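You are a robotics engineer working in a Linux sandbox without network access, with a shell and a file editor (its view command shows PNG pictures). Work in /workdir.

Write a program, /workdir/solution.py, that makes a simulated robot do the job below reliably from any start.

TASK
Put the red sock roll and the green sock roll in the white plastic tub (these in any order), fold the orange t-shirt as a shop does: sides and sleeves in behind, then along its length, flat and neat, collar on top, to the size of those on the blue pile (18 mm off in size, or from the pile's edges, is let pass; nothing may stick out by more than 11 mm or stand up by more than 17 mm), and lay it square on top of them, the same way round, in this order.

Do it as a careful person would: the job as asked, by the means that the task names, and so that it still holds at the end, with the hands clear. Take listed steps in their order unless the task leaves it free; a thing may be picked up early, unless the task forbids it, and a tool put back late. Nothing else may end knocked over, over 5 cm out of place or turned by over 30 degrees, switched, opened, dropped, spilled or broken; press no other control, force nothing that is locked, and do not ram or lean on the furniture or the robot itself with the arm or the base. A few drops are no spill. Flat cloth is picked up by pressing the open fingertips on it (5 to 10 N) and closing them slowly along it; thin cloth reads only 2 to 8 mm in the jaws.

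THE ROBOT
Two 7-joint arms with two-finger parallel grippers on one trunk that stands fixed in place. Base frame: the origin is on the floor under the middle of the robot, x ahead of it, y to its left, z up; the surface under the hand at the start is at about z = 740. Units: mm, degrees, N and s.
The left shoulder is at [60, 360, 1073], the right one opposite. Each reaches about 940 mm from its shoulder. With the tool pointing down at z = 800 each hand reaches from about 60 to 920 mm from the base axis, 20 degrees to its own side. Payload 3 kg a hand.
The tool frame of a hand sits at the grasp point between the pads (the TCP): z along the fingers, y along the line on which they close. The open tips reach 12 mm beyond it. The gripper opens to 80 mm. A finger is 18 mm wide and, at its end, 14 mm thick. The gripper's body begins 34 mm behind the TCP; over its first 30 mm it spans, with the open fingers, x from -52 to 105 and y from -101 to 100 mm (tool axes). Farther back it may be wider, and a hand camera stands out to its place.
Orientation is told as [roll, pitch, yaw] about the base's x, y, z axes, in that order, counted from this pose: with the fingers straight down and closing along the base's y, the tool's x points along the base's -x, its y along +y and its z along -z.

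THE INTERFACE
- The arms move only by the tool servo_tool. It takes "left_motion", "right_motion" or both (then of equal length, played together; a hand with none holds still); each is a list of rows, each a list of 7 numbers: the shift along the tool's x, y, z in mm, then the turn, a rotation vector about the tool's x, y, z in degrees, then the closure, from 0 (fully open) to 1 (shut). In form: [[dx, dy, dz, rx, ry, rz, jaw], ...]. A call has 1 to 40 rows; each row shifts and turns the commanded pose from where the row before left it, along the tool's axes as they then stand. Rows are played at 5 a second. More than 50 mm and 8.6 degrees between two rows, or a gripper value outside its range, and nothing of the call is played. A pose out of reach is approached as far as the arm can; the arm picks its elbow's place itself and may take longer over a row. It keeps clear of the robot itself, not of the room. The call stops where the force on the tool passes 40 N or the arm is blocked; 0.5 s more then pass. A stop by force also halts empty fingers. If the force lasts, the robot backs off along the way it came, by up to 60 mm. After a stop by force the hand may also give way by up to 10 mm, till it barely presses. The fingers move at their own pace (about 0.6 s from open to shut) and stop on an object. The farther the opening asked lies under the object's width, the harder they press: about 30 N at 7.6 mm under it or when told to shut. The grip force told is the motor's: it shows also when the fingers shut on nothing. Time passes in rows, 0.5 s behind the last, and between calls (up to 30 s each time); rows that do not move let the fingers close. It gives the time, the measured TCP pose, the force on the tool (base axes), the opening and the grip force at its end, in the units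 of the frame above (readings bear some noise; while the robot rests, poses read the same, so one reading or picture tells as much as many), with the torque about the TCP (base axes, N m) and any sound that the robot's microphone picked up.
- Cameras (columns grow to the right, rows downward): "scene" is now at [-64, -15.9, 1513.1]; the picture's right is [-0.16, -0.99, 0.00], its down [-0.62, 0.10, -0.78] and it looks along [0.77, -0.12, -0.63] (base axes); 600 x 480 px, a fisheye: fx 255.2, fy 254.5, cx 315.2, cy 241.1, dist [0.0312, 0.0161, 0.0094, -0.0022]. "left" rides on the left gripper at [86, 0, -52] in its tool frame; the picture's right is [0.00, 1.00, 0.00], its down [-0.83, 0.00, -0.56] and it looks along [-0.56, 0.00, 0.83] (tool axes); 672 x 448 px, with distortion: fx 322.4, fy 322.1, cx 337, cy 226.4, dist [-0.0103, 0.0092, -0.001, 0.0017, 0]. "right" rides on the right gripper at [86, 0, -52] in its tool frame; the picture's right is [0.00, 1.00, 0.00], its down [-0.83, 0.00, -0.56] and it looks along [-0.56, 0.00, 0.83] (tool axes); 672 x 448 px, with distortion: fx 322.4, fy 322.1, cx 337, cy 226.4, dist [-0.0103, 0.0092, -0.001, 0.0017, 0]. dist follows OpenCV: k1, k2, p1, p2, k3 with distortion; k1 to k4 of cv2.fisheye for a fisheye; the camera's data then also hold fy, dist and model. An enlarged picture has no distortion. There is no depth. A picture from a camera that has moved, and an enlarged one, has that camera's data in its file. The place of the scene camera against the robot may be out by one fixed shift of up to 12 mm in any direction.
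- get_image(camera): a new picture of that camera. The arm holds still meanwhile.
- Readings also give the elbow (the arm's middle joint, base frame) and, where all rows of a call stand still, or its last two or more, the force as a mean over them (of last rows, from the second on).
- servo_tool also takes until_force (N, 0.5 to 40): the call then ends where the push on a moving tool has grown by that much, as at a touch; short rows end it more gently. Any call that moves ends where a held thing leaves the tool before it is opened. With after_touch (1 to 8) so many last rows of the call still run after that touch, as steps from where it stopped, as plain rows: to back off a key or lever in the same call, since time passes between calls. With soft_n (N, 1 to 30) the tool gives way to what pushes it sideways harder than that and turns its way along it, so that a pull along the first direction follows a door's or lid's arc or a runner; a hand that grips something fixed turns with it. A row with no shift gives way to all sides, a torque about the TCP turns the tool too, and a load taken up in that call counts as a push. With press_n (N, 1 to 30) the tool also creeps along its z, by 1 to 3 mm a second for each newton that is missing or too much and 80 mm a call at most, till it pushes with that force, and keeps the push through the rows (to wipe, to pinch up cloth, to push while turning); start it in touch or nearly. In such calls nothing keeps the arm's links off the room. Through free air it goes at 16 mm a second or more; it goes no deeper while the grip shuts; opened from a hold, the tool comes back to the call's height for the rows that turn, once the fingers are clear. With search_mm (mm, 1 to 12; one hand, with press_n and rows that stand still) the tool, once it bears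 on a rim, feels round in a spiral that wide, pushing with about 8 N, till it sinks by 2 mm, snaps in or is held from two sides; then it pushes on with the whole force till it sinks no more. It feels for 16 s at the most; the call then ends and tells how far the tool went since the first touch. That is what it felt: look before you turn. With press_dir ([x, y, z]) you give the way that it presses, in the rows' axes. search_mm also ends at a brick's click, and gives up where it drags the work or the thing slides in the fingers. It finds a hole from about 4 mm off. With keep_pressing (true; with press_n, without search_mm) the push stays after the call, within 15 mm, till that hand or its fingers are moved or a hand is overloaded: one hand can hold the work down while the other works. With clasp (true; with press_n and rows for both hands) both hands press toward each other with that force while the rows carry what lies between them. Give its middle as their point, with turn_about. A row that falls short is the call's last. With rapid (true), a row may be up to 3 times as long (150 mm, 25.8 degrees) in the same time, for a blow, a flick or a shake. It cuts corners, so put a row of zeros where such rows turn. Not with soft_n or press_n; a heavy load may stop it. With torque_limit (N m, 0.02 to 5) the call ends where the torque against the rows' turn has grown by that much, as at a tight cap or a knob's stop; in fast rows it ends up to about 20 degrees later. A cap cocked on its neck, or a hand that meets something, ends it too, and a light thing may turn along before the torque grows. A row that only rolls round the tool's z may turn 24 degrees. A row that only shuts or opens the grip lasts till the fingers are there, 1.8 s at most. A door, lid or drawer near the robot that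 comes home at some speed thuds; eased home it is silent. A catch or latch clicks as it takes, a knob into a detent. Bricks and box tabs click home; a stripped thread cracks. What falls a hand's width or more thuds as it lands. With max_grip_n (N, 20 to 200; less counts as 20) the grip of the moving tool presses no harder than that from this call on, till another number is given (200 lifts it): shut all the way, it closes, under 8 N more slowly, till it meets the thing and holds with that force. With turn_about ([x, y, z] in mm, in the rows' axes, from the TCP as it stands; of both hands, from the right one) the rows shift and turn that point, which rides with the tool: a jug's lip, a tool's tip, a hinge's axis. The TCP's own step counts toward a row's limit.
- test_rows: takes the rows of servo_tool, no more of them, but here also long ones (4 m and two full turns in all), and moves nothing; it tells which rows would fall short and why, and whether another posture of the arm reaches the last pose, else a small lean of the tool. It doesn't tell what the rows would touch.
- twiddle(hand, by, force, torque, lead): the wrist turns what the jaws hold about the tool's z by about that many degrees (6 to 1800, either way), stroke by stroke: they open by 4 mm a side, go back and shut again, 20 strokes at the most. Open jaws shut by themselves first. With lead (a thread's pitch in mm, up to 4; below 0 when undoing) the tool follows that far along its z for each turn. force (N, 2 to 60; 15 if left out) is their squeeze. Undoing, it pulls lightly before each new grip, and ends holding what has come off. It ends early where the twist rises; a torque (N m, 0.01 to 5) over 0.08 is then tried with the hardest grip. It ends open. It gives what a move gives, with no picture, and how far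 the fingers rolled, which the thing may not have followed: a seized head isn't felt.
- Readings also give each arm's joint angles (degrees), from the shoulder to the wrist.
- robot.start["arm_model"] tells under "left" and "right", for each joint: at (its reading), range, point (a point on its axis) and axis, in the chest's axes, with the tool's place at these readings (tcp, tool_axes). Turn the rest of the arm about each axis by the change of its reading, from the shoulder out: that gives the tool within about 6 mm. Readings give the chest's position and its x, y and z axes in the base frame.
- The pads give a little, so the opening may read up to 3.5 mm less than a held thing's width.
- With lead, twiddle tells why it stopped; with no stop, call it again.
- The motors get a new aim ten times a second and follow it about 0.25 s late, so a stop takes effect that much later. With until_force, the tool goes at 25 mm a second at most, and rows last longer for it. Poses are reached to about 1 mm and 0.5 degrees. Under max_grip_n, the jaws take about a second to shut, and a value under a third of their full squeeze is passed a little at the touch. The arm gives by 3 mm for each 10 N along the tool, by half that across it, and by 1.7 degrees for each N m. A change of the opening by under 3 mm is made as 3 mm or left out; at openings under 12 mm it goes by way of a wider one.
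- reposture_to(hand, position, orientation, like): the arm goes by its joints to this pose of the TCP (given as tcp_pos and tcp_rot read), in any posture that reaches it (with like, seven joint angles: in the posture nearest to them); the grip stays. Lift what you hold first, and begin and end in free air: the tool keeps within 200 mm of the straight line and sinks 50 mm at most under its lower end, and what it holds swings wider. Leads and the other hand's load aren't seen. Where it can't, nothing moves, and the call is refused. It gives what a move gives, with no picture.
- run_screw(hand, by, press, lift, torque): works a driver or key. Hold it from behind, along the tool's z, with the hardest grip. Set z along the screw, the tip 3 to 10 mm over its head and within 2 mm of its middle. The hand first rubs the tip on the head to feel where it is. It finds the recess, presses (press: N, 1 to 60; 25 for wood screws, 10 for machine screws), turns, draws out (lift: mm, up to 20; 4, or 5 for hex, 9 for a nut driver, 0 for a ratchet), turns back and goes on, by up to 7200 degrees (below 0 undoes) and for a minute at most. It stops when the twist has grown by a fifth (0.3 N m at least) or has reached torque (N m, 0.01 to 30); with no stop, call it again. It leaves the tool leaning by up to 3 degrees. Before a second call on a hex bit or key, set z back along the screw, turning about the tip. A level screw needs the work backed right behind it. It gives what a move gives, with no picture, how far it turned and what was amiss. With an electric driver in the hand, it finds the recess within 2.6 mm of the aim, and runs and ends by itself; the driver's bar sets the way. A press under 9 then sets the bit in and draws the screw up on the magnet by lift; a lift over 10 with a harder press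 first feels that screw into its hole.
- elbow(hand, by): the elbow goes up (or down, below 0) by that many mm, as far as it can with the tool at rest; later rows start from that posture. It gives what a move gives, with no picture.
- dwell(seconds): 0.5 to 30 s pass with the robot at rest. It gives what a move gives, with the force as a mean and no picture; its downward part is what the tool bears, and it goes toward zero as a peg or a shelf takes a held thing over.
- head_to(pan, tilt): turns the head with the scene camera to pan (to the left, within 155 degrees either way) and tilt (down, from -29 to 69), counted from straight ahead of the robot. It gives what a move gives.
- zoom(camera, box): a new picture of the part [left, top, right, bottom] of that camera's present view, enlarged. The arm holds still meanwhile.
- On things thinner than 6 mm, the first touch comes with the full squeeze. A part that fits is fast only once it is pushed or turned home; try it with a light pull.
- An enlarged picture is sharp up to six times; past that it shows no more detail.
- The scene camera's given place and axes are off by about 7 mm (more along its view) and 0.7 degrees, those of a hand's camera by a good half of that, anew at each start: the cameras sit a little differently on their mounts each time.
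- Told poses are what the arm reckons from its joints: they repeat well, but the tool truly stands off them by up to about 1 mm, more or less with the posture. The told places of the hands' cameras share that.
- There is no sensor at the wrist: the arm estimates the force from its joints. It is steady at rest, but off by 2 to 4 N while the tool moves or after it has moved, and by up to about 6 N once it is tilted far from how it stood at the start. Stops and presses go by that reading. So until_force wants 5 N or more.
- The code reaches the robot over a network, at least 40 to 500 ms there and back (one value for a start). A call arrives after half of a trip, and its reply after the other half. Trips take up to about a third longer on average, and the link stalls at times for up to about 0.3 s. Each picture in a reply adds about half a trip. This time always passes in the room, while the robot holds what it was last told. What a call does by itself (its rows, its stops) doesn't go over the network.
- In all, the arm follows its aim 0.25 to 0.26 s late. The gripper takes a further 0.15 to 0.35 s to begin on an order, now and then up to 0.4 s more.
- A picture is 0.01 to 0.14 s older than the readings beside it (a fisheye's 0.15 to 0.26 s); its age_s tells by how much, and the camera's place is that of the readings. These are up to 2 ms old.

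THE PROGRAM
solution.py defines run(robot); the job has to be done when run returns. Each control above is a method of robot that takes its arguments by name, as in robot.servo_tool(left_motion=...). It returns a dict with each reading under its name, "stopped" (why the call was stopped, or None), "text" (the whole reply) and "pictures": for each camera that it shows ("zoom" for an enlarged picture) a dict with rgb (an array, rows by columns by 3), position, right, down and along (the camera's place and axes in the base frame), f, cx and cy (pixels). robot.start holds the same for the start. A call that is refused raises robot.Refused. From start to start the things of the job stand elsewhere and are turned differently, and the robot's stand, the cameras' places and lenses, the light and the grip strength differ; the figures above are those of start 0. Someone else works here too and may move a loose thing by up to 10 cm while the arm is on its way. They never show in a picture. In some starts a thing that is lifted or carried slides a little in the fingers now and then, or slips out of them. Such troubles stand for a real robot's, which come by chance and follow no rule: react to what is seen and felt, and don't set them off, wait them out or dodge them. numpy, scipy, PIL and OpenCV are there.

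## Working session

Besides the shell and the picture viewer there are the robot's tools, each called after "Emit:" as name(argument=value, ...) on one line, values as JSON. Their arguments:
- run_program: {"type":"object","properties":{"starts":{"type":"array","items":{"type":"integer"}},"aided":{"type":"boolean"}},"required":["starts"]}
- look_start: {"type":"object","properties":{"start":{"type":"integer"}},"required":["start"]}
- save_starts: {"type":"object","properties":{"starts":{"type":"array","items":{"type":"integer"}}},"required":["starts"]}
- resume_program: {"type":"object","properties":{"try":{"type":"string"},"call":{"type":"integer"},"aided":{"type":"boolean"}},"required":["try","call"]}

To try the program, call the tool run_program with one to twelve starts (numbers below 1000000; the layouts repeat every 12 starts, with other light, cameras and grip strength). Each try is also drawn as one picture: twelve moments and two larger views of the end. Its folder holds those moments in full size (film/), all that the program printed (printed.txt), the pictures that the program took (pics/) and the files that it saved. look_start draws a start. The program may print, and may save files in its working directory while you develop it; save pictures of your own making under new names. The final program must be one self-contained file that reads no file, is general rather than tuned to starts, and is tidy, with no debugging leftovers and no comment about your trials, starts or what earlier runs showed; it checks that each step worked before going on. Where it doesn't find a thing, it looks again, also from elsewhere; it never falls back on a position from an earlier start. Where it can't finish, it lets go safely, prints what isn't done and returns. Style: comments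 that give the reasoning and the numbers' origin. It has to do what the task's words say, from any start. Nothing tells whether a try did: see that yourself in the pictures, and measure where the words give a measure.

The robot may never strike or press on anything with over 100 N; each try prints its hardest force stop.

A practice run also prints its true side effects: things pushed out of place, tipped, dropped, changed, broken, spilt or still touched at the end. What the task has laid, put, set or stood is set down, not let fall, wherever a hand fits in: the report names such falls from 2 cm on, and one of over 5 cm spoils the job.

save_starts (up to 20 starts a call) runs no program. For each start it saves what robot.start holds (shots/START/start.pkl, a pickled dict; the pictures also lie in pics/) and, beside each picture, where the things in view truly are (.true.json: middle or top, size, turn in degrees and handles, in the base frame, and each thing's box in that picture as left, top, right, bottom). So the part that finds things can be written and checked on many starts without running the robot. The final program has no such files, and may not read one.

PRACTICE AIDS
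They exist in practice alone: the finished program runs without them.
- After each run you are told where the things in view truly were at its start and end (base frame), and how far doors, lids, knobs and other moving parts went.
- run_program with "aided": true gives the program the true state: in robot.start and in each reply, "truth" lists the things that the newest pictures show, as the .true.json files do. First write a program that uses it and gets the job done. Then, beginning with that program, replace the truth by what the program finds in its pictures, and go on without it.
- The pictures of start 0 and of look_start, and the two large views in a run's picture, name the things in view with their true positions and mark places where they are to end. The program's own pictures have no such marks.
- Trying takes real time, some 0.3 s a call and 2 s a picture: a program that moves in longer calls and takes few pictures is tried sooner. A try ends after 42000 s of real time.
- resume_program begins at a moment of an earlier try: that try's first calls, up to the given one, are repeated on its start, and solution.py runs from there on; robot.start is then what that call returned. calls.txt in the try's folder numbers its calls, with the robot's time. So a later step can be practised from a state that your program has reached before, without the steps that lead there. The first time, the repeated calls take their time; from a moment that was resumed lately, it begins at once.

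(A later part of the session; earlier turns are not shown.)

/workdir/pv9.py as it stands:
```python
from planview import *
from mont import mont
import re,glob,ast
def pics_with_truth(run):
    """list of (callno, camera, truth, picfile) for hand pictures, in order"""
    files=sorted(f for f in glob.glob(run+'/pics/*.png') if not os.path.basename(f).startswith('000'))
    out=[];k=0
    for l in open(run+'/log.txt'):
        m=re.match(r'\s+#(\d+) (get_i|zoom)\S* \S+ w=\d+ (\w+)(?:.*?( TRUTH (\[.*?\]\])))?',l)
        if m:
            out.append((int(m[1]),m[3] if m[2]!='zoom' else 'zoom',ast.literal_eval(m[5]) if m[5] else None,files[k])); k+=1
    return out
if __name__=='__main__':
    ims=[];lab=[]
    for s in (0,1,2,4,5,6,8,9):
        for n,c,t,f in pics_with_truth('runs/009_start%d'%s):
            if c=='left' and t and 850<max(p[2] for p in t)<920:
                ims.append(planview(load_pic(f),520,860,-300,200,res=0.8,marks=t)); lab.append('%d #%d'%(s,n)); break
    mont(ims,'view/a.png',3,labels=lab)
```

```bash
cd /workdir && cat sim/cloth.py sim/e1.py sim/join.py
```

```text
"""my own rough cloth model (outline measured from pictures), for comparing fold strategies offline"""
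import os; os.environ["OMP_NUM_THREADS"]=os.environ["OPENBLAS_NUM_THREADS"]="1"
import numpy as np, time, cv2, scipy.sparse as sp
from scipy.spatial import Delaunay, cKDTree
HALF=[(0,18),(30,13),(57,0),(69,11),(152,44),(215,80),(273,127),(222,212),(187,200),(180,260),(180,485),(0,485)]
def mesh(h):
    half=np.array(HALF,float); full=np.vstack([half,(half*(-1,1))[-2:0:-1]]); P=[]
    keep=[0,2,4,6,7,8,10,11]; o=np.vstack([half[keep],(half[keep]*(-1,1))[-2:0:-1]])
    for a,b in zip(o,np.roll(o,-1,0)):
        n=max(1,int(round(np.linalg.norm(b-a)/h))); P+=[a+(b-a)*k/n for k in range(n)]
    c=o.astype(np.float32)
    nx=int(round(360/h)); ny=int(round(485/h)); hx,hy=360/nx,485/ny
    for j in range(ny+1):
        for i in range(-8,nx+9):
            p=(-180+i*hx,j*hy)
            if cv2.pointPolygonTest(c,p,True)>0.55*h: P.append(p)
    P=np.array(P); J=P+np.random.default_rng(0).normal(0,1e-3,P.shape); T=Delaunay(J).simplices
    ar=lambda t:((P[t[1]]-P[t[0]])[0]*(P[t[2]]-P[t[0]])[1]-(P[t[1]]-P[t[0]])[1]*(P[t[2]]-P[t[0]])[0])/2
    T=np.array([t if ar(t)>0 else t[::-1] for t in T if cv2.pointPolygonTest(c,tuple(P[t].mean(0)),True)>1 and abs(ar(t))>5])
    return P,T
class Sim:
    """explicit mass-spring cloth; mm, table top at z=0, unit vertex mass"""
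    def __init__(s,h=19,ell=9.0,mu_t=0.6,mu_c=0.6,mu_p=0.7,th=3.2,dt=4e-4,air=3.0,front=530,k=1.6e6):
        s.P,s.T=mesh(h); P,T=s.P,s.T; n=s.n=len(P); s.__dict__.update(mu_t=mu_t,mu_c=mu_c,mu_p=mu_p,th=th,dt=dt,air=air,front=front,k=k)
        E={}
        for t in T:
            for i in range(3): E.setdefault(tuple(sorted((t[i],t[(i+1)%3]))),[]).append(t[(i+2)%3])
        e=np.array(list(E)); s.L=np.linalg.norm(P[e[:,0]]-P[e[:,1]],axis=1)
        s.D=sp.csr_matrix((np.tile([1.,-1],len(e)),(np.repeat(np.arange(len(e)),2),e.ravel())),shape=(len(e),n)); s.Dt=s.D.T.tocsr()
        cr=lambda u,v:abs(u[0]*v[1]-u[1]*v[0]); cot=lambda u,v:u@v/cr(u,v); R=[];C=[];V=[];j=0
        for (a,b),o in E.items():
            if len(o)<2: continue
            c,d=o; e0=P[b]-P[a]; c1,c2,c3,c4=cot(e0,P[c]-P[a]),cot(e0,P[d]-P[a]),cot(-e0,P[c]-P[b]),cot(-e0,P[d]-P[b])
            w=np.sqrt(1.0/((cr(e0,P[c]-P[a])+cr(e0,P[d]-P[a]))/2)); R+=[j]*4; C+=[a,b,c,d]; V+=[w*(c3+c4),w*(c1+c2),-w*(c1+c3),-w*(c2+c4)]; j+=1
        K=sp.csr_matrix((V,(R,C)),shape=(j,n)); s.Q=(K.T@K*(9810*ell**3/h**2)).tocsr()
        bd=e[[len(o)==1 for o in E.values()]]; ax=np.abs(P[e[:,0]]-P[e[:,1]]); dg=e[ax.min(1)>0.5*h]; ex=np.unique(np.vstack([bd,dg]),axis=0)
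        s.Si=np.vstack([np.c_[np.arange(n),np.arange(n)],ex]); s.SP=P[s.Si].mean(1); s.TP=P[T].mean(1); s.h=h
        s.V=np.zeros((n,3)); s.X=np.zeros((n,3)); s.grips={}; s.film=[]; s.pile=None; s.count=0; s.t=0
    def put(s,X): s.X=X.astype(float).copy(); s.V[:]=0; s.count=0
    def set_pile(s,xy,turn): s.pile=(np.array(xy,float),turn)
    def vert(s,a,d): return int(np.argmin(np.linalg.norm(s.P-(a,d),axis=1)))
    def grip(s,name,ids,at):
        """vertices ride with a hand at [x,y,z,yaw]"""
        at=np.array(at,float); s.grips[name]=[np.array(ids),rot(s.X[ids]-at[:3],-at[3]),at]
    def drop(s,*names):
        for n in names or list(s.grips): s.grips.pop(n)
    def pairs(s):
        X=s.X; S=X[s.Si].mean(1); A=X[s.T]; M=cKDTree(S).sparse_distance_matrix(cKDTree(A.mean(1)),0.95*s.h,output_type='ndarray'); i,t=M['i'],M['j']
        ok=((s.SP[i]-s.TP[t])**2).sum(1)>(1.15*s.h)**2; i,t=i[ok],t[ok]
        u,v=A[:,1]-A[:,0],A[:,2]-A[:,0]; N=np.cross(u,v); a2=(N*N).sum(1)[:,None]; U=np.cross(v,N)/a2; W=np.cross(N,u)/a2; N/=np.sqrt(a2)
        d=S[i]-A[t,0]; z=dot(d,N[t]); b1=dot(d,U[t]); b2=dot(d,W[t]); b=np.c_[1-b1-b2,b1,b2]
        ok=(b.min(1)>-0.08)&(np.abs(z)<s.th+3.0); i,t,z,b=i[ok],t[ok],z[ok],b[ok]; m=len(i)
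        s.N=N[t]*np.sign(z)[:,None]; idx=np.c_[s.Si[i],s.T[t]]; w=np.c_[np.full((m,2),0.5),-b]
        s.C=sp.csr_matrix((w.ravel(),idx.ravel(),np.arange(m+1)*5),shape=(m,s.n)); s.Ct=s.C.T
        act=(np.abs(z)<s.th+0.3); Ab=abs(s.C); load=Ab.T@act.astype(float); s.meff=1/np.maximum(Ab@load,2.0); s.nc=m
    def solid(s):
        """nearest plane of the table (with its front edge) or the pile, for each vertex"""
        X=s.X; r=10.0
        def box(L,half):
            q=np.abs(L)-(half-r); o=np.maximum(q,0); l=np.linalg.norm(o,axis=1); N=np.where(l[:,None]>1e-9,o/(l[:,None]+1e-12),np.eye(3)[q.argmax(1)])*np.sign(L)
            return l+np.minimum(q.max(1),0)-r,N
        d,N=box(X-(s.front+500,0,-20),np.array([500,1500,20.])); mu=np.full(s.n,s.mu_t); s.planes=[(N,dot(N,X)-d+s.th/2,s.mu_t)]
        if s.pile is not None:
            d,N=box(rot(X-np.r_[s.pile[0],0],-s.pile[1]),np.array([114,102,41.])); N=rot(N,s.pile[1]); s.planes.append((N,dot(N,X)-d+s.th/2,s.mu_p))
    def step(s,hold):
        if s.count%12==0: s.pairs(); s.solid()
        s.count+=1; X,V,dt=s.X,s.V,s.dt; s.t+=dt
        Y=X+V*(0.5*dt); e=s.D@Y; l=np.sqrt(dot(e,e)); st=l-s.L; F=s.Dt@(e*(-s.k*np.where(st<0,0.25,1)*st/l)[:,None])-s.Q@(X+V*0.01); F[:,2]-=9810
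        V+=F*dt; V*=1-s.air*dt
        if s.nc:
            rv=s.C@V; vn=dot(rv,s.N); pen=s.th-dot(s.C@X,s.N); jn=np.where(pen>0,np.maximum(np.minimum(pen,1.5)*2.5e5*dt-0.25*vn,0),0)*s.meff*2
            vt=rv-vn[:,None]*s.N; sp_=np.sqrt(dot(vt,vt))+1e-9; V+=s.Ct@(s.N*jn[:,None]-vt*np.minimum(s.mu_c*jn/sp_,s.meff*1.5)[:,None])
        for N,c,mu in s.planes:
            vn=dot(V,N); gap=dot(N,X)-c; jn=np.maximum(-vn-np.where(gap<0,0.05*gap,gap)/dt,0); vt=V-vn[:,None]*N
            V+=N*jn[:,None]-vt*np.minimum(mu*jn/(np.sqrt(dot(vt,vt))+1e-9),1)[:,None]
        for ids,want in hold: V[ids]=(want-X[ids])/dt*0.2
        X+=V*dt
    def move(s,t,**goal):
        k=max(1,int(round(t/s.dt))); A={n:g[2].copy() for n,g in s.grips.items()}
        for i in range(k):
            if i%4==0:
                hold=[]
                for n,g in s.grips.items():
                    b=np.array(goal.get(n,A[n]),float); g[2]=A[n]+(b-A[n])*min(i+4,k)/k; hold.append((g[0],g[2][:3]+rot(g[1],g[2][3])))
            s.step(hold)
        if not np.isfinite(s.X).all(): raise RuntimeError('unstable')
    def path(s,*legs,speed=200):
        for leg in legs:
            leg=dict(leg); v=leg.pop('speed',speed)
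            s.move(max(np.linalg.norm(np.array(p[:3])-s.grips[n][2][:3]) for n,p in leg.items())/v+1e-3,**leg)
    def shot(s,label=''): s.film.append((label,s.X.copy(),s.pile))
def dot(a,b): return np.einsum('ij,ij->i',a,b)
def rot(V,a):
    c,n=np.cos(np.radians(a)),np.sin(np.radians(a)); return np.asarray(V)@np.array([[c,n,0],[-n,c,0],[0,0,1]])
def draw(P,T,X,pile=None,label='',view='top',c=None,size=420,span=620):
    """painter's picture; the front is orange, the back purple"""
    im=np.full((size,size,3),235,np.uint8); c=np.r_[(X.min(0)+X.max(0))[:2]/2,0] if c is None else np.array(c,float)
    if view=='top': R=np.array([[0,-1,0],[-1,0,0],[0,0,1.]])
    else:
        az,el=np.radians(view); f=np.array([np.cos(az)*np.cos(el),np.sin(az)*np.cos(el),-np.sin(el)]); r=np.cross(f,[0,0,1]); r/=np.linalg.norm(r); R=np.array([r,np.cross(f,r),-f]); c=c+(0,0,60)
    pr=lambda Y:((Y-c)@R.T*size/span+(size/2,size/2,0))
    if pile is not None:
        B=rot([[114,102,41],[114,-102,41],[-114,-102,41],[-114,102,41]],pile[1])+np.r_[pile[0],0]; cv2.fillPoly(im,[pr(B)[:,:2].astype(np.int32)],(120,150,210))
    Q=pr(X); N=np.cross(X[T[:,1]]-X[T[:,0]],X[T[:,2]]-X[T[:,0]]); N/=np.linalg.norm(N,axis=1)[:,None]+1e-9
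    zb=np.full((size,size),-1e9,np.float32); L=np.array([.35,.35,.87]) if view=='top' else R[2]*0.8+(0,0,.5)
    for t,nn in zip(T,N):
        q=Q[t]; x0,y0=np.maximum(np.floor(q[:,:2].min(0)).astype(int),0); x1,y1=np.minimum(np.ceil(q[:,:2].max(0)).astype(int)+1,size)
        if x1<=x0 or y1<=y0: continue
        M=np.c_[q[:,:2],np.ones(3)]
        if abs(np.linalg.det(M))<1e-3: continue
        yy,xx=np.mgrid[y0:y1,x0:x1]; w=np.stack([xx,yy,np.ones_like(xx)],-1)@np.linalg.inv(M); z=w@q[:,2]; ok=(w.min(-1)>=-1e-6)&(z>zb[y0:y1,x0:x1])
        side=np.abs(P[t,0]).mean()>187; col=np.array(((255,170,60),(255,215,90))[int(side)] if nn@R[2]>0 else ((190,120,220),(120,200,160))[int(side)])
        im[y0:y1,x0:x1][ok]=np.clip(col*(0.35+0.65*abs(nn@L)),0,255); zb[y0:y1,x0:x1][ok]=z[ok]
    e=(np.abs(np.diff(zb,axis=0,prepend=zb[:1]))>2.2*size/span+(0 if view=='top' else 4))|(np.abs(np.diff(zb,axis=1,prepend=zb[:,:1]))>2.2*size/span+(0 if view=='top' else 4)); im[e]//=2
    cv2.putText(im,label,(4,14),0,0.45,(0,0,0),1); return im
def sheet(ims,path,cols=4):
    ims=list(ims)+[np.zeros_like(ims[0])]*(-len(ims)%cols)
    cv2.imwrite(path,np.vstack([np.hstack(ims[i:i+cols]) for i in range(0,len(ims),cols)])[...,::-1])
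def flat(P,origin=(667,-120),up=True,z=2.0):
    """collar toward -y"""
    return np.c_[origin[0]+P[:,0]*(1 if up else -1),origin[1]+P[:,1],np.full(len(P),z)]
def strip(P,origin=(667,-120),w=104,up=True,taper=0):
    """side folds made by geometry: flaps under (face up) or on top (face down)"""
    a,d=P.T; W=w-taper*d/485; R=np.where(a<0,8.5,5.5); s=np.abs(a)-(W-R); arc=np.clip(s/R,0,np.pi)
    x=np.where(s<0,np.abs(a),W-R+R*np.sin(arc)-np.maximum(s-np.pi*R,0))*np.sign(a); z=np.where(s<0,0,R*(1-np.cos(arc)))
    return np.c_[origin[0]+x*(1 if up else -1),origin[1]+d,(19-z) if up else 2+z]
if __name__=='__main__':
    s=Sim(); print(len(s.P),len(s.T)); s.put(strip(s.P)); t=time.time(); s.move(0.6); print(time.time()-t,s.nc,s.X[:,2].max(),np.ptp(s.X,axis=0))
    a=draw(s.P,s.T,s.X); s.put(strip(s.P,up=False)); s.move(0.6);  print(s.X[:,2].max(),np.ptp(s.X,axis=0))
    sheet([a,draw(s.P,s.T,s.X),draw(s.P,s.T,s.X,view=(-60,25))],'/workdir/view/a.png',3)
from cloth import *
import sys,pickle
AP=17.0   # the apex of a pinched ridge is this far above the tips
def pinch(s,**spots):
    """spots: name -> (x,y,yaw, layers)"""
    goal={}
    for n,(x,y,yaw,layers) in spots.items():
        d=np.hypot(s.X[:,0]-x,s.X[:,1]-y); near=np.nonzero(d<14.5)[0]; near=near[np.argsort(-s.X[near,2])]; groups=[]
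        for i in near:
            for g in groups:
                if np.linalg.norm(s.P[g[0]]-s.P[i])<30 and abs(s.X[g[0],2]-s.X[i,2])<7: g.append(i); break
            else: groups.append([i])
        ids=[min(g,key=lambda i:d[i]) for g in groups[:layers]]
        z=s.X[ids[0],2]; s.grip(n,ids,(x,y,z-AP,yaw)); goal[n]=(x,y,max(0,z-8),yaw)
    s.move(0.25,**goal)
def two(x,h,y0,y1): return dict(a=(x,y0,h,0),b=(x,y1,h,0))
def near_fold(s,end=35):
    y0,y1=-120+44,-120+471; P=s.P
    X=np.c_[np.full(s.n,900.)+np.where(P[:,0]<-107,-4,4)*np.minimum(np.abs(P[:,0]+107)/19,1),-120+P[:,1],372+AP-np.abs(P[:,0]+107)]; s.put(X)
    s.grip('a',[s.vert(-107,44)],(900,y0,372,0)); s.grip('b',[s.vert(-107,471)],(900,y1,372,0)); s.move(0.6)
    s.path(dict(two(908,360,y0,y1),speed=75),dict(two(875,267,y0,y1),speed=160),dict(two(530+end+31,24,y0,y1),speed=160),dict(two(530+end,10,y0,y1),speed=80)); s.drop(); s.move(0.5)
def corners(s): return [s.X[s.vert(*p)] for p in ((180,485),(-180,485),(-273,127),(273,127))]
def far_fold(s,drag=25):
    x=np.percentile(s.X[:,0],2)+207; y0,y1=-120+44,-120+471
    pinch(s,a=(x,y0,0,1),b=(x,y1,0,1))
    s.path(*(dict(two(x-w,h,y0,y1),speed=5*v) for w,h,v in ((35,60,35),(105,140,40),(165,168,35),(156,148,25),(64,62,28),(22,24,20),(20-drag,11,16)))); s.drop(); s.move(0.5)
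def rep(s,n): print(n,'top %.0f edges %.0f %.0f'%(740+s.X[:,2].max(),s.X[:,0].min(),s.X[:,0].max()),'ABCD',np.round([c[0] for c in corners(s)]),flush=True); s.shot(n)
def at(m,h,ang,span,speed):
    hf=span/2*np.array([np.cos(np.radians(ang)),np.sin(np.radians(ang))]); return dict(a=(*(m+hf),h,ang),b=(*(m-hf),h,ang),speed=speed)
def packet(s,n,turn=0):
    L=rot(s.X-np.r_[s.pile[0],0],-s.pile[1]) if s.pile is not None else rot(s.X-s.X.mean(0)*(1,1,0),-turn)
    print(n,'x %.0f..%.0f y %.0f..%.0f size %.0f x %.0f top %.0f'%(L[:,0].min(),L[:,0].max(),L[:,1].min(),L[:,1].max(),np.ptp(L[:,0]),np.ptp(L[:,1]),L[:,2].max()),
      'ABCD y',np.round([L[s.vert(*p),1] for p in ((180,485),(-180,485),(-273,127),(273,127))]),flush=True); s.shot(n)
def hang(s,layers=1):
    mid=s.X[np.abs(s.P[:,1]-242)<30]; n,f=mid[:,0].min()+20,mid[:,0].max()-14; y=(s.X[:,1].min()+s.X[:,1].max())/2+2
    pinch(s,a=(f,y,0,layers),b=(n,y,0,layers)); s.set_pile((668,-250),0); here=np.array([(n+f)/2,y]); last=np.array([561,-250.]); t=last+(247,0)
    s.path(*(at(here+(t-here)*k,41+247,90*k,f-n,200) for k in np.linspace(0,1,5))); s.move(0.8); s.shot('hang')
    s.path(at(t,41+222,90,f-n,60),at(last+(28,0),71,90,f-n,130),at(last,56,90,f-n,70)); s.drop(); s.move(0.5)
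def film(s,views=('top',)): return [draw(s.P,s.T,X,p,l,v) for l,X,p in s.film for v in ((views if not l.startswith(('hang','mid')) else [(-20,25)]))]
if __name__=='__main__':
    kw=eval('dict(%s)'%sys.argv[2]); s=Sim(**kw); print(kw); near_fold(s); rep(s,'near'); far_fold(s); rep(s,'strip'); hang(s); packet(s,'packet')
    pickle.dump(film(s),open('/tmp/film%s.pkl'%sys.argv[1],'wb'))
from cloth import *
import sys,pickle
F=[pickle.load(open('/tmp/film%s.pkl'%k,'rb')) for k in sys.argv[1:]]; n=max(map(len,F))
sheet([i for f in F for i in f+[np.zeros_like(f[0])]*(n-len(f))],'/workdir/view/a.png',n)
```

```bash
cd /workdir && cat src/d_cell.py src/e_socks.py src/f_outline.py src/x10.py
```

```text
# ---------------------------------------------------------------- the work place

CLEAR = TABLE + 115                           # tips at this height pass over all that is on the table


class Cell:
    """The robot at its table: its arms, its corrected cameras and what it has found there."""

    def __init__(self, robot):
        self.robot = robot
        self.arms = Arms(robot)
        self.errors = {h: np.zeros(6) for h in HANDS}
        self.boxes = {}                       # where the things are now
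        self.home = {}                        # where those were that have been pushed aside
        self.front = None                     # x of the table's front edge
        self.left_edge = np.inf               # y of its left edge
        self.lane = None                      # y of the middle of the shirt when it lies open

    def picture(self, hand):
        raw = self.robot.get_image(camera=hand)["pictures"][hand]
        return remounted(dict(raw, hand=hand, tool=tool_axes(self.arms.at(hand))), self.errors[hand])

    def parked(self, hand):
        """High on the hand's own side, out of the other's way."""
        return pose((500.0, 540.0 * SIDE[hand]), TABLE + 290)

    def viewpoint(self, hand, y, lean=-10.0):
        """Leaned back a little at this height, the camera sees from the table's front edge to x = 930."""
        y = np.clip(y * SIDE[hand], -100.0, 540.0) * SIDE[hand]
        return pose((670.0, y), TABLE + 363, lean=(lean, 0.0))

    def travel(self, **goals):
        """Take empty hands to poses in free air, rising first where they are low."""
        here = {h: self.arms.at(h) for h in goals}
        low = {h: changed(p, z=CLEAR) for h, p in here.items() if p[2] < CLEAR - 5}
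        self.arms.must(*([low] if low else []), goals)

    def view(self, hand, y, lean=-10.0):
        goals, other = {hand: self.viewpoint(hand, y, lean)}, OTHER[hand]
        if abs(self.arms.at(other)[1] - goals[hand][1]) < 330 and not self.arms.holds(other):
            goals[other] = self.parked(other)
        self.travel(**goals)
        return self.picture(hand)

    def find(self, name, hand, picture=None):
        """Look for a thing: in the picture at hand, where it was last seen, then along the table."""
        box = find_box(picture, name, self.left_edge) if picture else None
        places = [(hand, self.boxes[name].middle[1])] if name in self.boxes else []
        places += [(h, y * SIDE[h]) for h in (hand, OTHER[hand]) for y in (330.0, 130.0, 530.0)]
        for h, y in places:
            far = name == "tub" or name in self.boxes and self.boxes[name].middle[0] > 850
            for lean in (14.0, 26.0) if far else (-6.0, -16.0):
                box = box or find_box(self.view(h, y, lean), name, self.left_edge)
        if box is None:
            raise Trouble("the %s was not found" % name)
        self.boxes[name] = box
        return box

    def survey(self):
        """Calibrate both hand cameras on the bare middle of the table, then find its edges and the things."""
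        pictures = []
        for hand in HANDS:
            side = SIDE[hand]
            for goal in (pose((640.0, 130.0 * side), TABLE + 358, 0.0, lean=(-10.0, 0.0)),
                         pose((660.0, 60.0 * side), TABLE + 218, -90.0 * side),
                         pose((705.0, 40.0 * side), TABLE + 248, -180.0 * side, lean=(25.0, 0.0))):
                self.arms.must({hand: goal, OTHER[hand]: self.parked(OTHER[hand])})
                pictures.append(self.picture(hand))
        self.errors = mount_errors(pictures)
        self.front = table_edges(remounted(pictures[0], self.errors["left"]))[0]
        self.travel(**{h: self.viewpoint(h, 350.0 * SIDE[h], -6.0) for h in HANDS})
        picture = self.picture("left")
        self.left_edge = table_edges(picture)[1]
        self.find("basket", "left", picture)
        self.find("pile", "right", self.picture("right"))

    def obstacles(self):
        return [self.boxes[name] for name in ("basket", "pile", "tub") if name in self.boxes]

    def slide(self, name, hand, goal, contact, within):
        """Slide a thing until it is seen to be within that many mm of the box goal, or three times.

        contact(box, way, play) is the hand's pose against the box that moves it that way, or that
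        many mm short of it. Both open fingers bear on the thing, 94 mm apart, so that it takes the
        hand's turn as well.
        """
        for _ in range(3):
            box = self.boxes[name]
            way = goal.middle - box.middle
            if np.linalg.norm(way) < within:
                break
            self.home.setdefault(name.split()[-1], box)
            start = contact(box, way, 18.0)
            self.travel(**{hand: changed(start, z=CLEAR)})
            if self.arms.go({hand: changed(start, z=box.top + 12), "speed": 30}, {hand: start, "speed": 14}):
                stroke = {hand: contact(goal, way, 0.0), "speed": 22}
                # A light thing judders as it slides, which can trip the force stop on the way.
                if not self.arms.go({hand: contact(box, way, 0.0), "speed": 9}, stroke):
                    self.arms.go(stroke)
                here = self.arms.at(hand)
                self.arms.go({hand: changed(here, xy=here[:2] - 12 * unit(way))})
                self.boxes[name] = goal
            self.find(name, hand)
        return self.boxes[name]

    def move_basket(self, goal, within):
        """Push the empty basket away by its near wall, or draw it back by the inside of that wall."""
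        def contact(box, way, play):
            # Half a finger is 9 mm. The tips reach 22 mm below the rim, so the body stays above it.
            beyond = -7 - play if way[0] > 0 else 20 + play
            return pose(box.middle + (beyond - box.length / 2) * heading(box.turn), box.top - 22, box.turn)

        return self.slide("basket", "left", goal, contact, within)

    def move_pile(self, goal, within, name="pile"):
        """Push the pile sideways by its lower shirt, which carries what lies on it."""
        def contact(box, way, play):
            # The folded shirts narrow toward the fold, so their sides slant by about 4 degrees.
            # The lean keeps all but the tips off the upper layers.
            side = np.sign(way[1])
            inward = side * across(heading(box.turn - 4 * side))
            return pose(box.middle - (112 + play) * inward, TABLE + 11, box.turn + 90 - 4 * side, OPEN, (15 if side > 0 else 25) * inward)

        return self.slide(name, "right", goal, contact, within)


# ---------------------------------------------------------------- socks
# The tub stands at the end of the arm's reach. The hand gets there only leaning outward, and it
# can lean only with its camera on the far side. So a roll is taken across its width with that
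# lean, turned to point away from the robot and set down in one half of the tub.

SOCKS = ("red sock roll", "green sock roll")
SOCK_SLOT = 35.0                              # half a roll and some play from the tub's middle
SOCK_FREE = 60.0                              # a roll is 53 mm wide when the jaws stop squeezing it
SOCK_OFFSET = 6.0                             # gripped this far toward its near end, for reach
SOCK_LEAN = 26.0


def over_tub(cell, hand, opening):
    """Look down into the tub from above its near side, and note where it stands now.

    A held roll hides the lower half of the picture. What is left spans 210 mm of the table, so
    a tub that was moved may take a second look from farther out or in.
    """
    tub = cell.boxes["tub"]
    out = unit(tub.middle - shoulder(hand)[:2])
    for short in (120.0, 60.0, 180.0, 230.0):
        cell.travel(**{hand: pose(tub.middle - short * out, TABLE + 310, bearing(out) - 180 * SIDE[hand], opening, 25 * out)})
        picture = cell.picture(hand)
        seen = find_box(picture, "tub")
        if seen:
            cell.boxes["tub"] = seen
            return picture
    raise Trouble("the tub is out of sight")


def socks_in_tub(cell, picture):
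    """The middles of the rolls that lie in the tub."""
    inside = {}
    for name in SOCKS:
        points = points_of(opened(plan(picture, TABLE + 30, coloured(picture, THINGS[name][0])) > 0.5, 3))
        # A wall or the other roll may hide much of a roll, whose outline has 3000 mm2.
        if len(points) * GRID ** 2 > 500 and cell.boxes["tub"].gap(np.median(points, axis=0)) < -8:
            inside[name] = np.median(points, axis=0)
    return inside


def take_sock(cell, hand, name):
    arms = cell.arms
    sock = cell.find(name, hand)
    for _ in range(4):
        # The camera looks along the roll. It goes to the side that needs the least winding of the wrist.
        yaw = min((sock.turn + k * 180 for k in range(-2, 3)), key=lambda y: abs(y + 100 * SIDE[hand]))
        toward = -heading(yaw)
        cell.travel(**{hand: pose(sock.middle - 50 * toward, TABLE + 125, yaw, OPEN, 12 * toward)})
        # A last look from close by, in case the roll was moved while the arm was on its way.
        again = find_box(cell.picture(hand), name)
        if again is None or np.linalg.norm(again.middle - sock.middle) > 8 or abs(wrap(again.turn - sock.turn, 180)) > 12:
            sock = cell.boxes[name] = again or cell.find(name, hand)
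            continue
        pile = cell.boxes["pile"]
        level = pile.top if pile.gap(again.middle) < 0 else TABLE
        grips = [pose(again.middle - SOCK_OFFSET * toward, level + 15, yaw, 76.0, lean * toward)
                 for lean in np.arange(SOCK_LEAN, -1.0, -2.0)]
        grip = next((p for p in grips if clearance(p, cell.obstacles()) >= 5), grips[-1])
        arms.must({hand: changed(grip, z=grip[2] + 50)})
        if arms.go({hand: grip, "speed": 10}, until_force=10):
            arms.go({hand: changed(grip, opening=SHUT)})
        arms.go({hand: changed(arms.at(hand), z=grip[2] + 100), "speed": 30})
        return arms.holds(hand) and arms.width(hand) > 12
    return False


def set_sock_down(cell, hand, taken):
    """Set the held roll in the half of the tub that is free. Returns without it if it was lost."""
    arms = cell.arms
    over_tub(cell, hand, SHUT)
    tub = cell.boxes["tub"]
    along = heading(tub.turn)
    out = across(along) * np.sign(across(along) @ (tub.middle - shoulder(hand)[:2]))
    slots = [tub.middle + s * SOCK_SLOT * along for s in (-1, 1)]
    slot = max(slots, key=lambda s: min([np.linalg.norm(s - t) for t in taken] or [np.linalg.norm(s - shoulder(hand)[:2])]))
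    # The tub is 119 mm wide inside and the roll 64 mm long, so the roll may lie 12 mm short of the middle.
    spot = pose(slot - (12 + SOCK_OFFSET) * out, TABLE + 19, arms.at(hand)[3], SHUT, SOCK_LEAN * out)
    spot[3] += wrap(bearing(-out) - spot[3])
    # With more lean the gripper's body comes down to the rim, and the roll is let go some mm higher.
    spot[2] += max(0.0, tub.top + 2 - body_points(reachable(hand, spot))[:, 2].min())
    arms.must({hand: changed(spot, z=TABLE + 100)}, {hand: changed(spot, z=TABLE + 68), "speed": 20})
    if arms.holds(hand):
        arms.go({hand: spot, "speed": 8}, until_force=7)
        arms.go({hand: changed(arms.at(hand), opening=SOCK_FREE)})
    arms.must({hand: changed(arms.at(hand), z=CLEAR), "speed": 25})


def put_socks_away(cell, hand="right"):
    cell.find("tub", hand)
    inside = {}
    for _ in range(7):
        left_out = [name for name in SOCKS if name not in inside]
        if not left_out:
            return
        try:
            if take_sock(cell, hand, left_out[0]):
                set_sock_down(cell, hand, list(inside.values()))
        except Trouble as trouble:
            print("socks:", trouble)
        if cell.arms.holds(hand):
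            raise Trouble("no way to set the %s down" % left_out[0])
        inside = socks_in_tub(cell, over_tub(cell, hand, OPEN))
    raise Trouble("the sock rolls are not both in the tub")


# ---------------------------------------------------------------- the shirt's outline
# Points of the flat shirt are given as (aside, down): mm from its middle line and from the line
# through the collar's tips. The figures are measured on pictures of the shirt lying flat.

NECK = [(0, 18), (30, 13), (57, 0), (69, 11)]
SHOULDER = [(152, 44), (215, 80)]
CUFF = [(273, 127), (222, 212)]
HALF_WIDTH, LENGTH = 180.0, 485.0


def mirrored(points):
    return [(-aside, down) for aside, down in reversed(points)]


# Stretches of the outline, all running round the shirt the same way, for the side with aside > 0.
TOP_PART = mirrored(NECK[1:]) + NECK + SHOULDER
SLEEVE_PART = NECK + SHOULDER + CUFF
HEM_PART = [(HALF_WIDTH, LENGTH - 140), (HALF_WIDTH, LENGTH), (HALF_WIDTH - 170, LENGTH)]


class Lie:
    """How a flat part of the shirt lies: where its pattern's origin is, and the bearing of "down"."""

    def __init__(self, origin, turn, misfit=0.0):
        self.origin, self.turn, self.misfit = np.asarray(origin, float), turn, misfit

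    def at(self, points):
        points = np.asarray(points, float)
        return self.origin + points[..., 1:] * heading(self.turn) - points[..., :1] * across(heading(self.turn))

    def pattern(self, points):
        d = np.asarray(points, float) - self.origin
        return np.stack([-d @ across(heading(self.turn)), d @ heading(self.turn)], -1)


class Sight:
    """The shirt as one picture shows it on the level plane at height z."""

    def __init__(self, picture, z, front):
        self.picture, self.z = picture, z
        found = patches(opened(plan(picture, z, coloured(picture, "orange")) > 0.5, 3), 2500.0)
        if not found:
            raise Trouble("the shirt is not in view")
        self.mask = found[0]
        self.points = points_of(self.mask)
        # Where the cloth hangs over the table's edge or leaves the picture, its outline tells nothing.
        shown = plan(picture, z, unhidden(picture).astype(np.float32)) > 0.9
        self.known = (cv2.erode(shown.astype(np.uint8), np.ones((5, 5))) > 0) & (PLAN_X[:, None] > front)
        depth = [cv2.distanceTransform(m.astype(np.uint8), cv2.DIST_L2, 5) for m in (~self.mask, self.mask)]
        self.outside = GRID * (depth[0] - depth[1] + self.mask - 0.5)
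        contours = cv2.findContours(self.mask.astype(np.uint8), cv2.RETR_EXTERNAL, cv2.CHAIN_APPROX_NONE)[0]
        columns, rows = max(contours, key=len)[:, 0].T
        self.rim = to_base(rows, columns)[self.known[rows, columns]]

    def _errors(self, points, wanted, order):
        """By how much points are farther out of the cloth than wanted. Unseen ones count as 6 mm."""
        columns, rows = np.moveaxis(to_plan(points), -1, 0)
        error = map_coordinates(self.outside, [rows, columns], order=order, mode="nearest") - wanted
        return np.where(map_coordinates(self.known, [rows, columns], order=0), error, 6.0)

    def fit(self, part, side, turn, leeway):
        """The lie at which a stretch of the pattern, on that side (1 or -1), best follows the outline.

        Probes 4 mm inside and outside of the stretch are tried all along the outline and at all
        turns within the leeway, and the best tries are refined. The misfit is their mean error in mm.
        """
        corners = np.array(part, float)
        run = np.r_[0.0, np.cumsum(np.linalg.norm(np.diff(corners, axis=0), axis=1))]
        line = np.stack([np.interp(np.arange(0.0, run[-1], 8.0), run, c) for c in corners.T], 1)
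        step = np.gradient(line, axis=0)
        outward = np.c_[step[:, 1], -step[:, 0]] / np.linalg.norm(step, axis=1)[:, None]
        probes = np.vstack([line + 4 * outward, line - 4 * outward]) * (side, 1)
        wanted = np.repeat([4.0, -4.0], len(line))
        anchor = line[len(line) // 4] * (side, 1)
        tries = []
        for angle in np.arange(turn - leeway, turn + leeway + 1, 5.0):
            shape = Lie((0, 0), angle).at(probes - anchor)
            cost = np.minimum(np.abs(self._errors(self.rim[::3, None] + shape, wanted, 0)), 12).mean(1)
            tries.append((cost.min(), *self.rim[::3][cost.argmin()], angle))
        lies = []
        for _, *guess in sorted(tries)[:3]:
            best = least_squares(lambda g: self._errors(Lie(g[:2], g[2]).at(probes - anchor), wanted, 1), guess,
                                 loss="cauchy", f_scale=2.0, x_scale=(1, 1, 0.4), max_nfev=20)
            lies.append(Lie(Lie(best.x[:2], best.x[2]).at(-anchor), best.x[2], np.minimum(np.abs(best.fun), 12).mean()))
        return min(lies, key=lambda lie: lie.misfit)

    def tip(self, direction):
        """The shirt's farthest point that way, and the direction from it into the cloth."""
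        reach = self.points @ direction
        tip = self.points[reach > reach.max() - 3].mean(0)
        return tip, unit(self.points[np.linalg.norm(self.points - tip, axis=1) < 45].mean(0) - tip)

    def edge(self, lie, side, begin, end):
        """How far aside, at those two distances down, the straight line along one long edge runs."""
        aside, down = lie.pattern(self.points).T
        steps = np.arange(begin, end, 10.0)
        bands = [(d + 5, (side * aside[(down >= d) & (down < d + 10)]).max()) for d in steps if ((down >= d) & (down < d + 10)).any()]
        at, reach = np.array(bands).T
        line = least_squares(lambda k: np.interp(at, (begin, end), k) - reach, [np.median(reach)] * 2, loss="cauchy", f_scale=2.0)
        return side * line.x

    def ends(self, lie, aside):
        """How far down the cloth begins and ends on the line that far aside."""
        across_line, down = lie.pattern(self.points).T
        down = down[np.abs(across_line - aside) < 4]
        if len(down) < 100:
            raise Trouble("the shirt is not where its outline said")
        return np.percentile(down, [0.2, 99.8]) + (-GRID / 2, GRID / 2)

    def ring(self, lie):
        """How much darker than the cloth beside it the seam is that only the front's collar has.

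        That seam follows an ellipse 67 mm wide and 70 mm deep. It is sought within 8 mm of there.
        """
        light = np.log(cv2.GaussianBlur(self.picture["rgb"][..., 1].astype(np.float32), (0, 0), 0.5) + 3)
        angles = np.radians(np.arange(-58.0, 59.0, 1.5))
        shifts = np.mgrid[-8:9:1.0, -3:14:1.0].reshape(2, -1).T[:, None]

        def along(grown):
            flat = lie.at(shifts + np.c_[(67 + grown) * np.sin(angles), (70 + grown) * np.cos(angles)])
            columns, rows = project(self.picture, np.dstack([flat, np.full(flat.shape[:2], self.z)]))
            return map_coordinates(light, [rows, columns], order=1, mode="nearest")

        return np.clip((along(-4.0) + along(9.0)) / 2 - along(0.0), -0.1, 0.1).mean(1).max()


def note(what, *a):
    print(what, *[("[%s %.1f m%.1f]" % (x.origin, x.turn, x.misfit)) if isinstance(x, Lie) else np.round(x, 3) for x in a])

def which(robot):
    return min(STARTS, key=lambda n: np.linalg.norm(np.array(STARTS[n]) - np.r_[robot.start["left_tcp_pos"], robot.start["right_tcp_pos"]]))

def inspect(cell):
    pile = cell.boxes["pile"]
    sight = look(cell, "right", pile.middle[1], pile.top + 14)
    b = box_round(sight.points, 0); print("packet", b.middle, b.turn, b.length, b.width, "pile", pile.middle, pile.turn)
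    cell.travel(right=pose(pile.middle + (30, 0), TABLE + 240, 0, OPEN, (-15, 0))); cell.picture("right")
    cell.travel(right=pose(pile.middle + (-20, -170), TABLE + 130, 90, OPEN, (0, 25))); cell.picture("right")
    cell.travel(right=pose(pile.middle + (-10, -70), TABLE + 363, 0, OPEN, (-10, 0)))

def run(robot):
    global NEAR_END, FAR_DRAG, LONG_DRAG, LONG_PINCH
    cell = Cell(robot); arms = cell.arms
    n = which(robot)
    NEAR_END = (35.0, 22.0)[n % 2]; FAR_DRAG = (25.0, 16.0)[n // 2 % 2]; LONG_DRAG, LONG_PINCH = ((25.0, 40.0), (40.0, 40.0), (25.0, 30.0))[n // 4]
    print("variant", n, NEAR_END, FAR_DRAG, LONG_DRAG, LONG_PINCH)
    _look = look
    def look2(cell, hand, y, z=TABLE + 3):
        s = _look(cell, hand, y, z)
        if not any(arms.holds(h) for h in HANDS) and abs(y - cell.lane + 20) < 1: peek(cell, (235, 235, 385, 335))
        return s
    globals()["look"] = look2
    _carry = carry
    def carry2(cell, *legs, **k):
        r = _carry(cell, *legs, **k)
        if all(arms.holds(h) for h in HANDS) and np.linalg.norm(arms.at("left")[:2] - arms.at("right")[:2]) < 230:
            peek(cell, (290, 170, 470, 320))
        return r
    globals()["carry"] = carry2
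    try:
        cell.survey()
        put_socks_away(cell)
        empty_basket(cell)
        make_room(cell); print("basket", cell.boxes["basket"].middle, cell.boxes["basket"].turn, "lane", cell.lane)
        fold_and_stack(cell, 2)
        inspect(cell)
    except (Trouble, Lost) as t:
        print("TROUBLE", t); peek(cell)
        return
    try:
        put_back(cell); print("back", {k: (b.middle, b.turn) for k, b in cell.boxes.items()}, {k: (b.middle, b.turn) for k, b in cell.home.items()})
    except Trouble as t:
        print("TROUBLE", t)
```

View /workdir/start0/pics/000_scene.png

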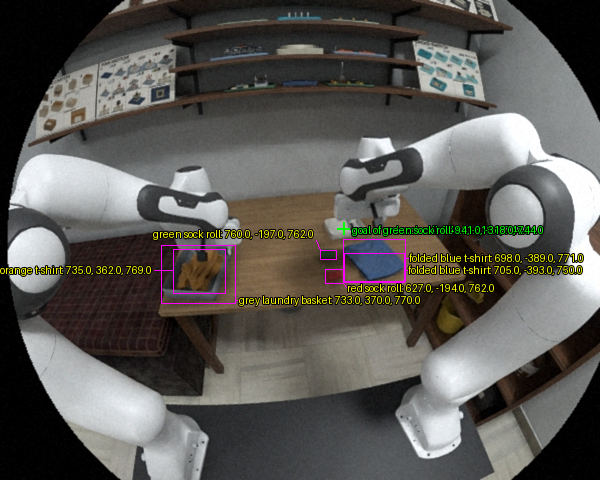

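```bash
cd /workdir && cat stage.py packet.py && ls runs | tail -30 && python3 stage.py 013 strip 0 2 3 4 5 6 7 8 && cp view/a.png view/strips.png && python3 packet.py 013 0 2 3 4 5 6 7 10 && cp view/a.png view/packets.png
```

```text
"""python3 stage.py RUN key starts... : plan views of the picture logged just before the note line `key`"""
from pv9 import *
import sys
def before(run,key):
    pics=pics_with_truth(run); last=None; out=[]; k=0
    for l in open(run+'/log.txt'):
        m=re.match(r'\s+#(\d+) (get_i|zoom)',l)
        if m:
            if m[2]=='get_i': last=pics[k]
            k+=1
        elif l.startswith(key): out.append(last)
    return out
if __name__=='__main__':
    ims=[];lab=[]
    for s in sys.argv[3:]:
        for n,c,t,f in before('runs/%s_start%s'%(sys.argv[1],s),sys.argv[2]):
            ims.append(planview(load_pic(f),480,980,-200,440,res=1.0,marks=t or ())); lab.append('s%s #%d'%(s,n))
    mont(ims,'view/a.png',3,labels=lab)
"""python3 packet.py RUN starts... : plan of the packet on the pile"""
from stage import *
import json
def fixed(run,f,n):
    p=load_pic(f); st=[json.loads(l) for l in open(run+'/state.jsonl')][-1]; hand=re.search('left|right',os.path.basename(f))[0]
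    R=np.stack([p['right'],p['down'],p['along']],1)@np.linalg.inv(np.array([[0,1,0],[-.829,0,-.559],[-.559,0,.829]]).T)
    return g['remounted'](dict(p,tool=R),np.array(st['errors'][hand]))
def line(run,n): return [l for l in open(run+'/log.txt') if l.startswith('  #%d '%n)][0]
if __name__=='__main__':
    ims=[];lab=[]
    for s in sys.argv[2:]:
        run='runs/%s_start%s'%(sys.argv[1],s)
        for n,c,t,f in before(run,'packet'):
            l=line(run,n); m=re.search(r'BLUE (\[.*?\]) (\S+)',l); c0=ast.literal_eval(m[1]) if m else [668,-250]
            im=planview(fixed(run,f,n),c0[0]-150,c0[0]+170,c0[1]-160,c0[1]+160,z=792,res=0.7,marks=t or ())
            if m:
                b=g['Box'](c0,float(m[2]),215,244,0).corners(); cv2.polylines(im,[np.c_[(c0[1]+160-b[:,1])/0.7,(c0[0]+170-b[:,0])/0.7].astype(np.int32)],True,(255,0,0),1)
            tz=re.search(r'top (\d+)',l); ims.append(im); lab.append('s%s top %s'%(s,tz[1] if tz else ''))
    mont(ims,'view/a.png',4,labels=lab)
011_start6
011_start7
011_start8
011_start9
012_start0
012_start1
012_start10
012_start11
012_start2
012_start3
012_start4
012_start5
012_start6
012_start7
012_start8
012_start9
013_start0
013_start1
013_start10
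013_start11
013_start2
013_start3
013_start4
013_start5
013_start6
013_start7
013_start8
013_start9
014_start0
015_start2
```

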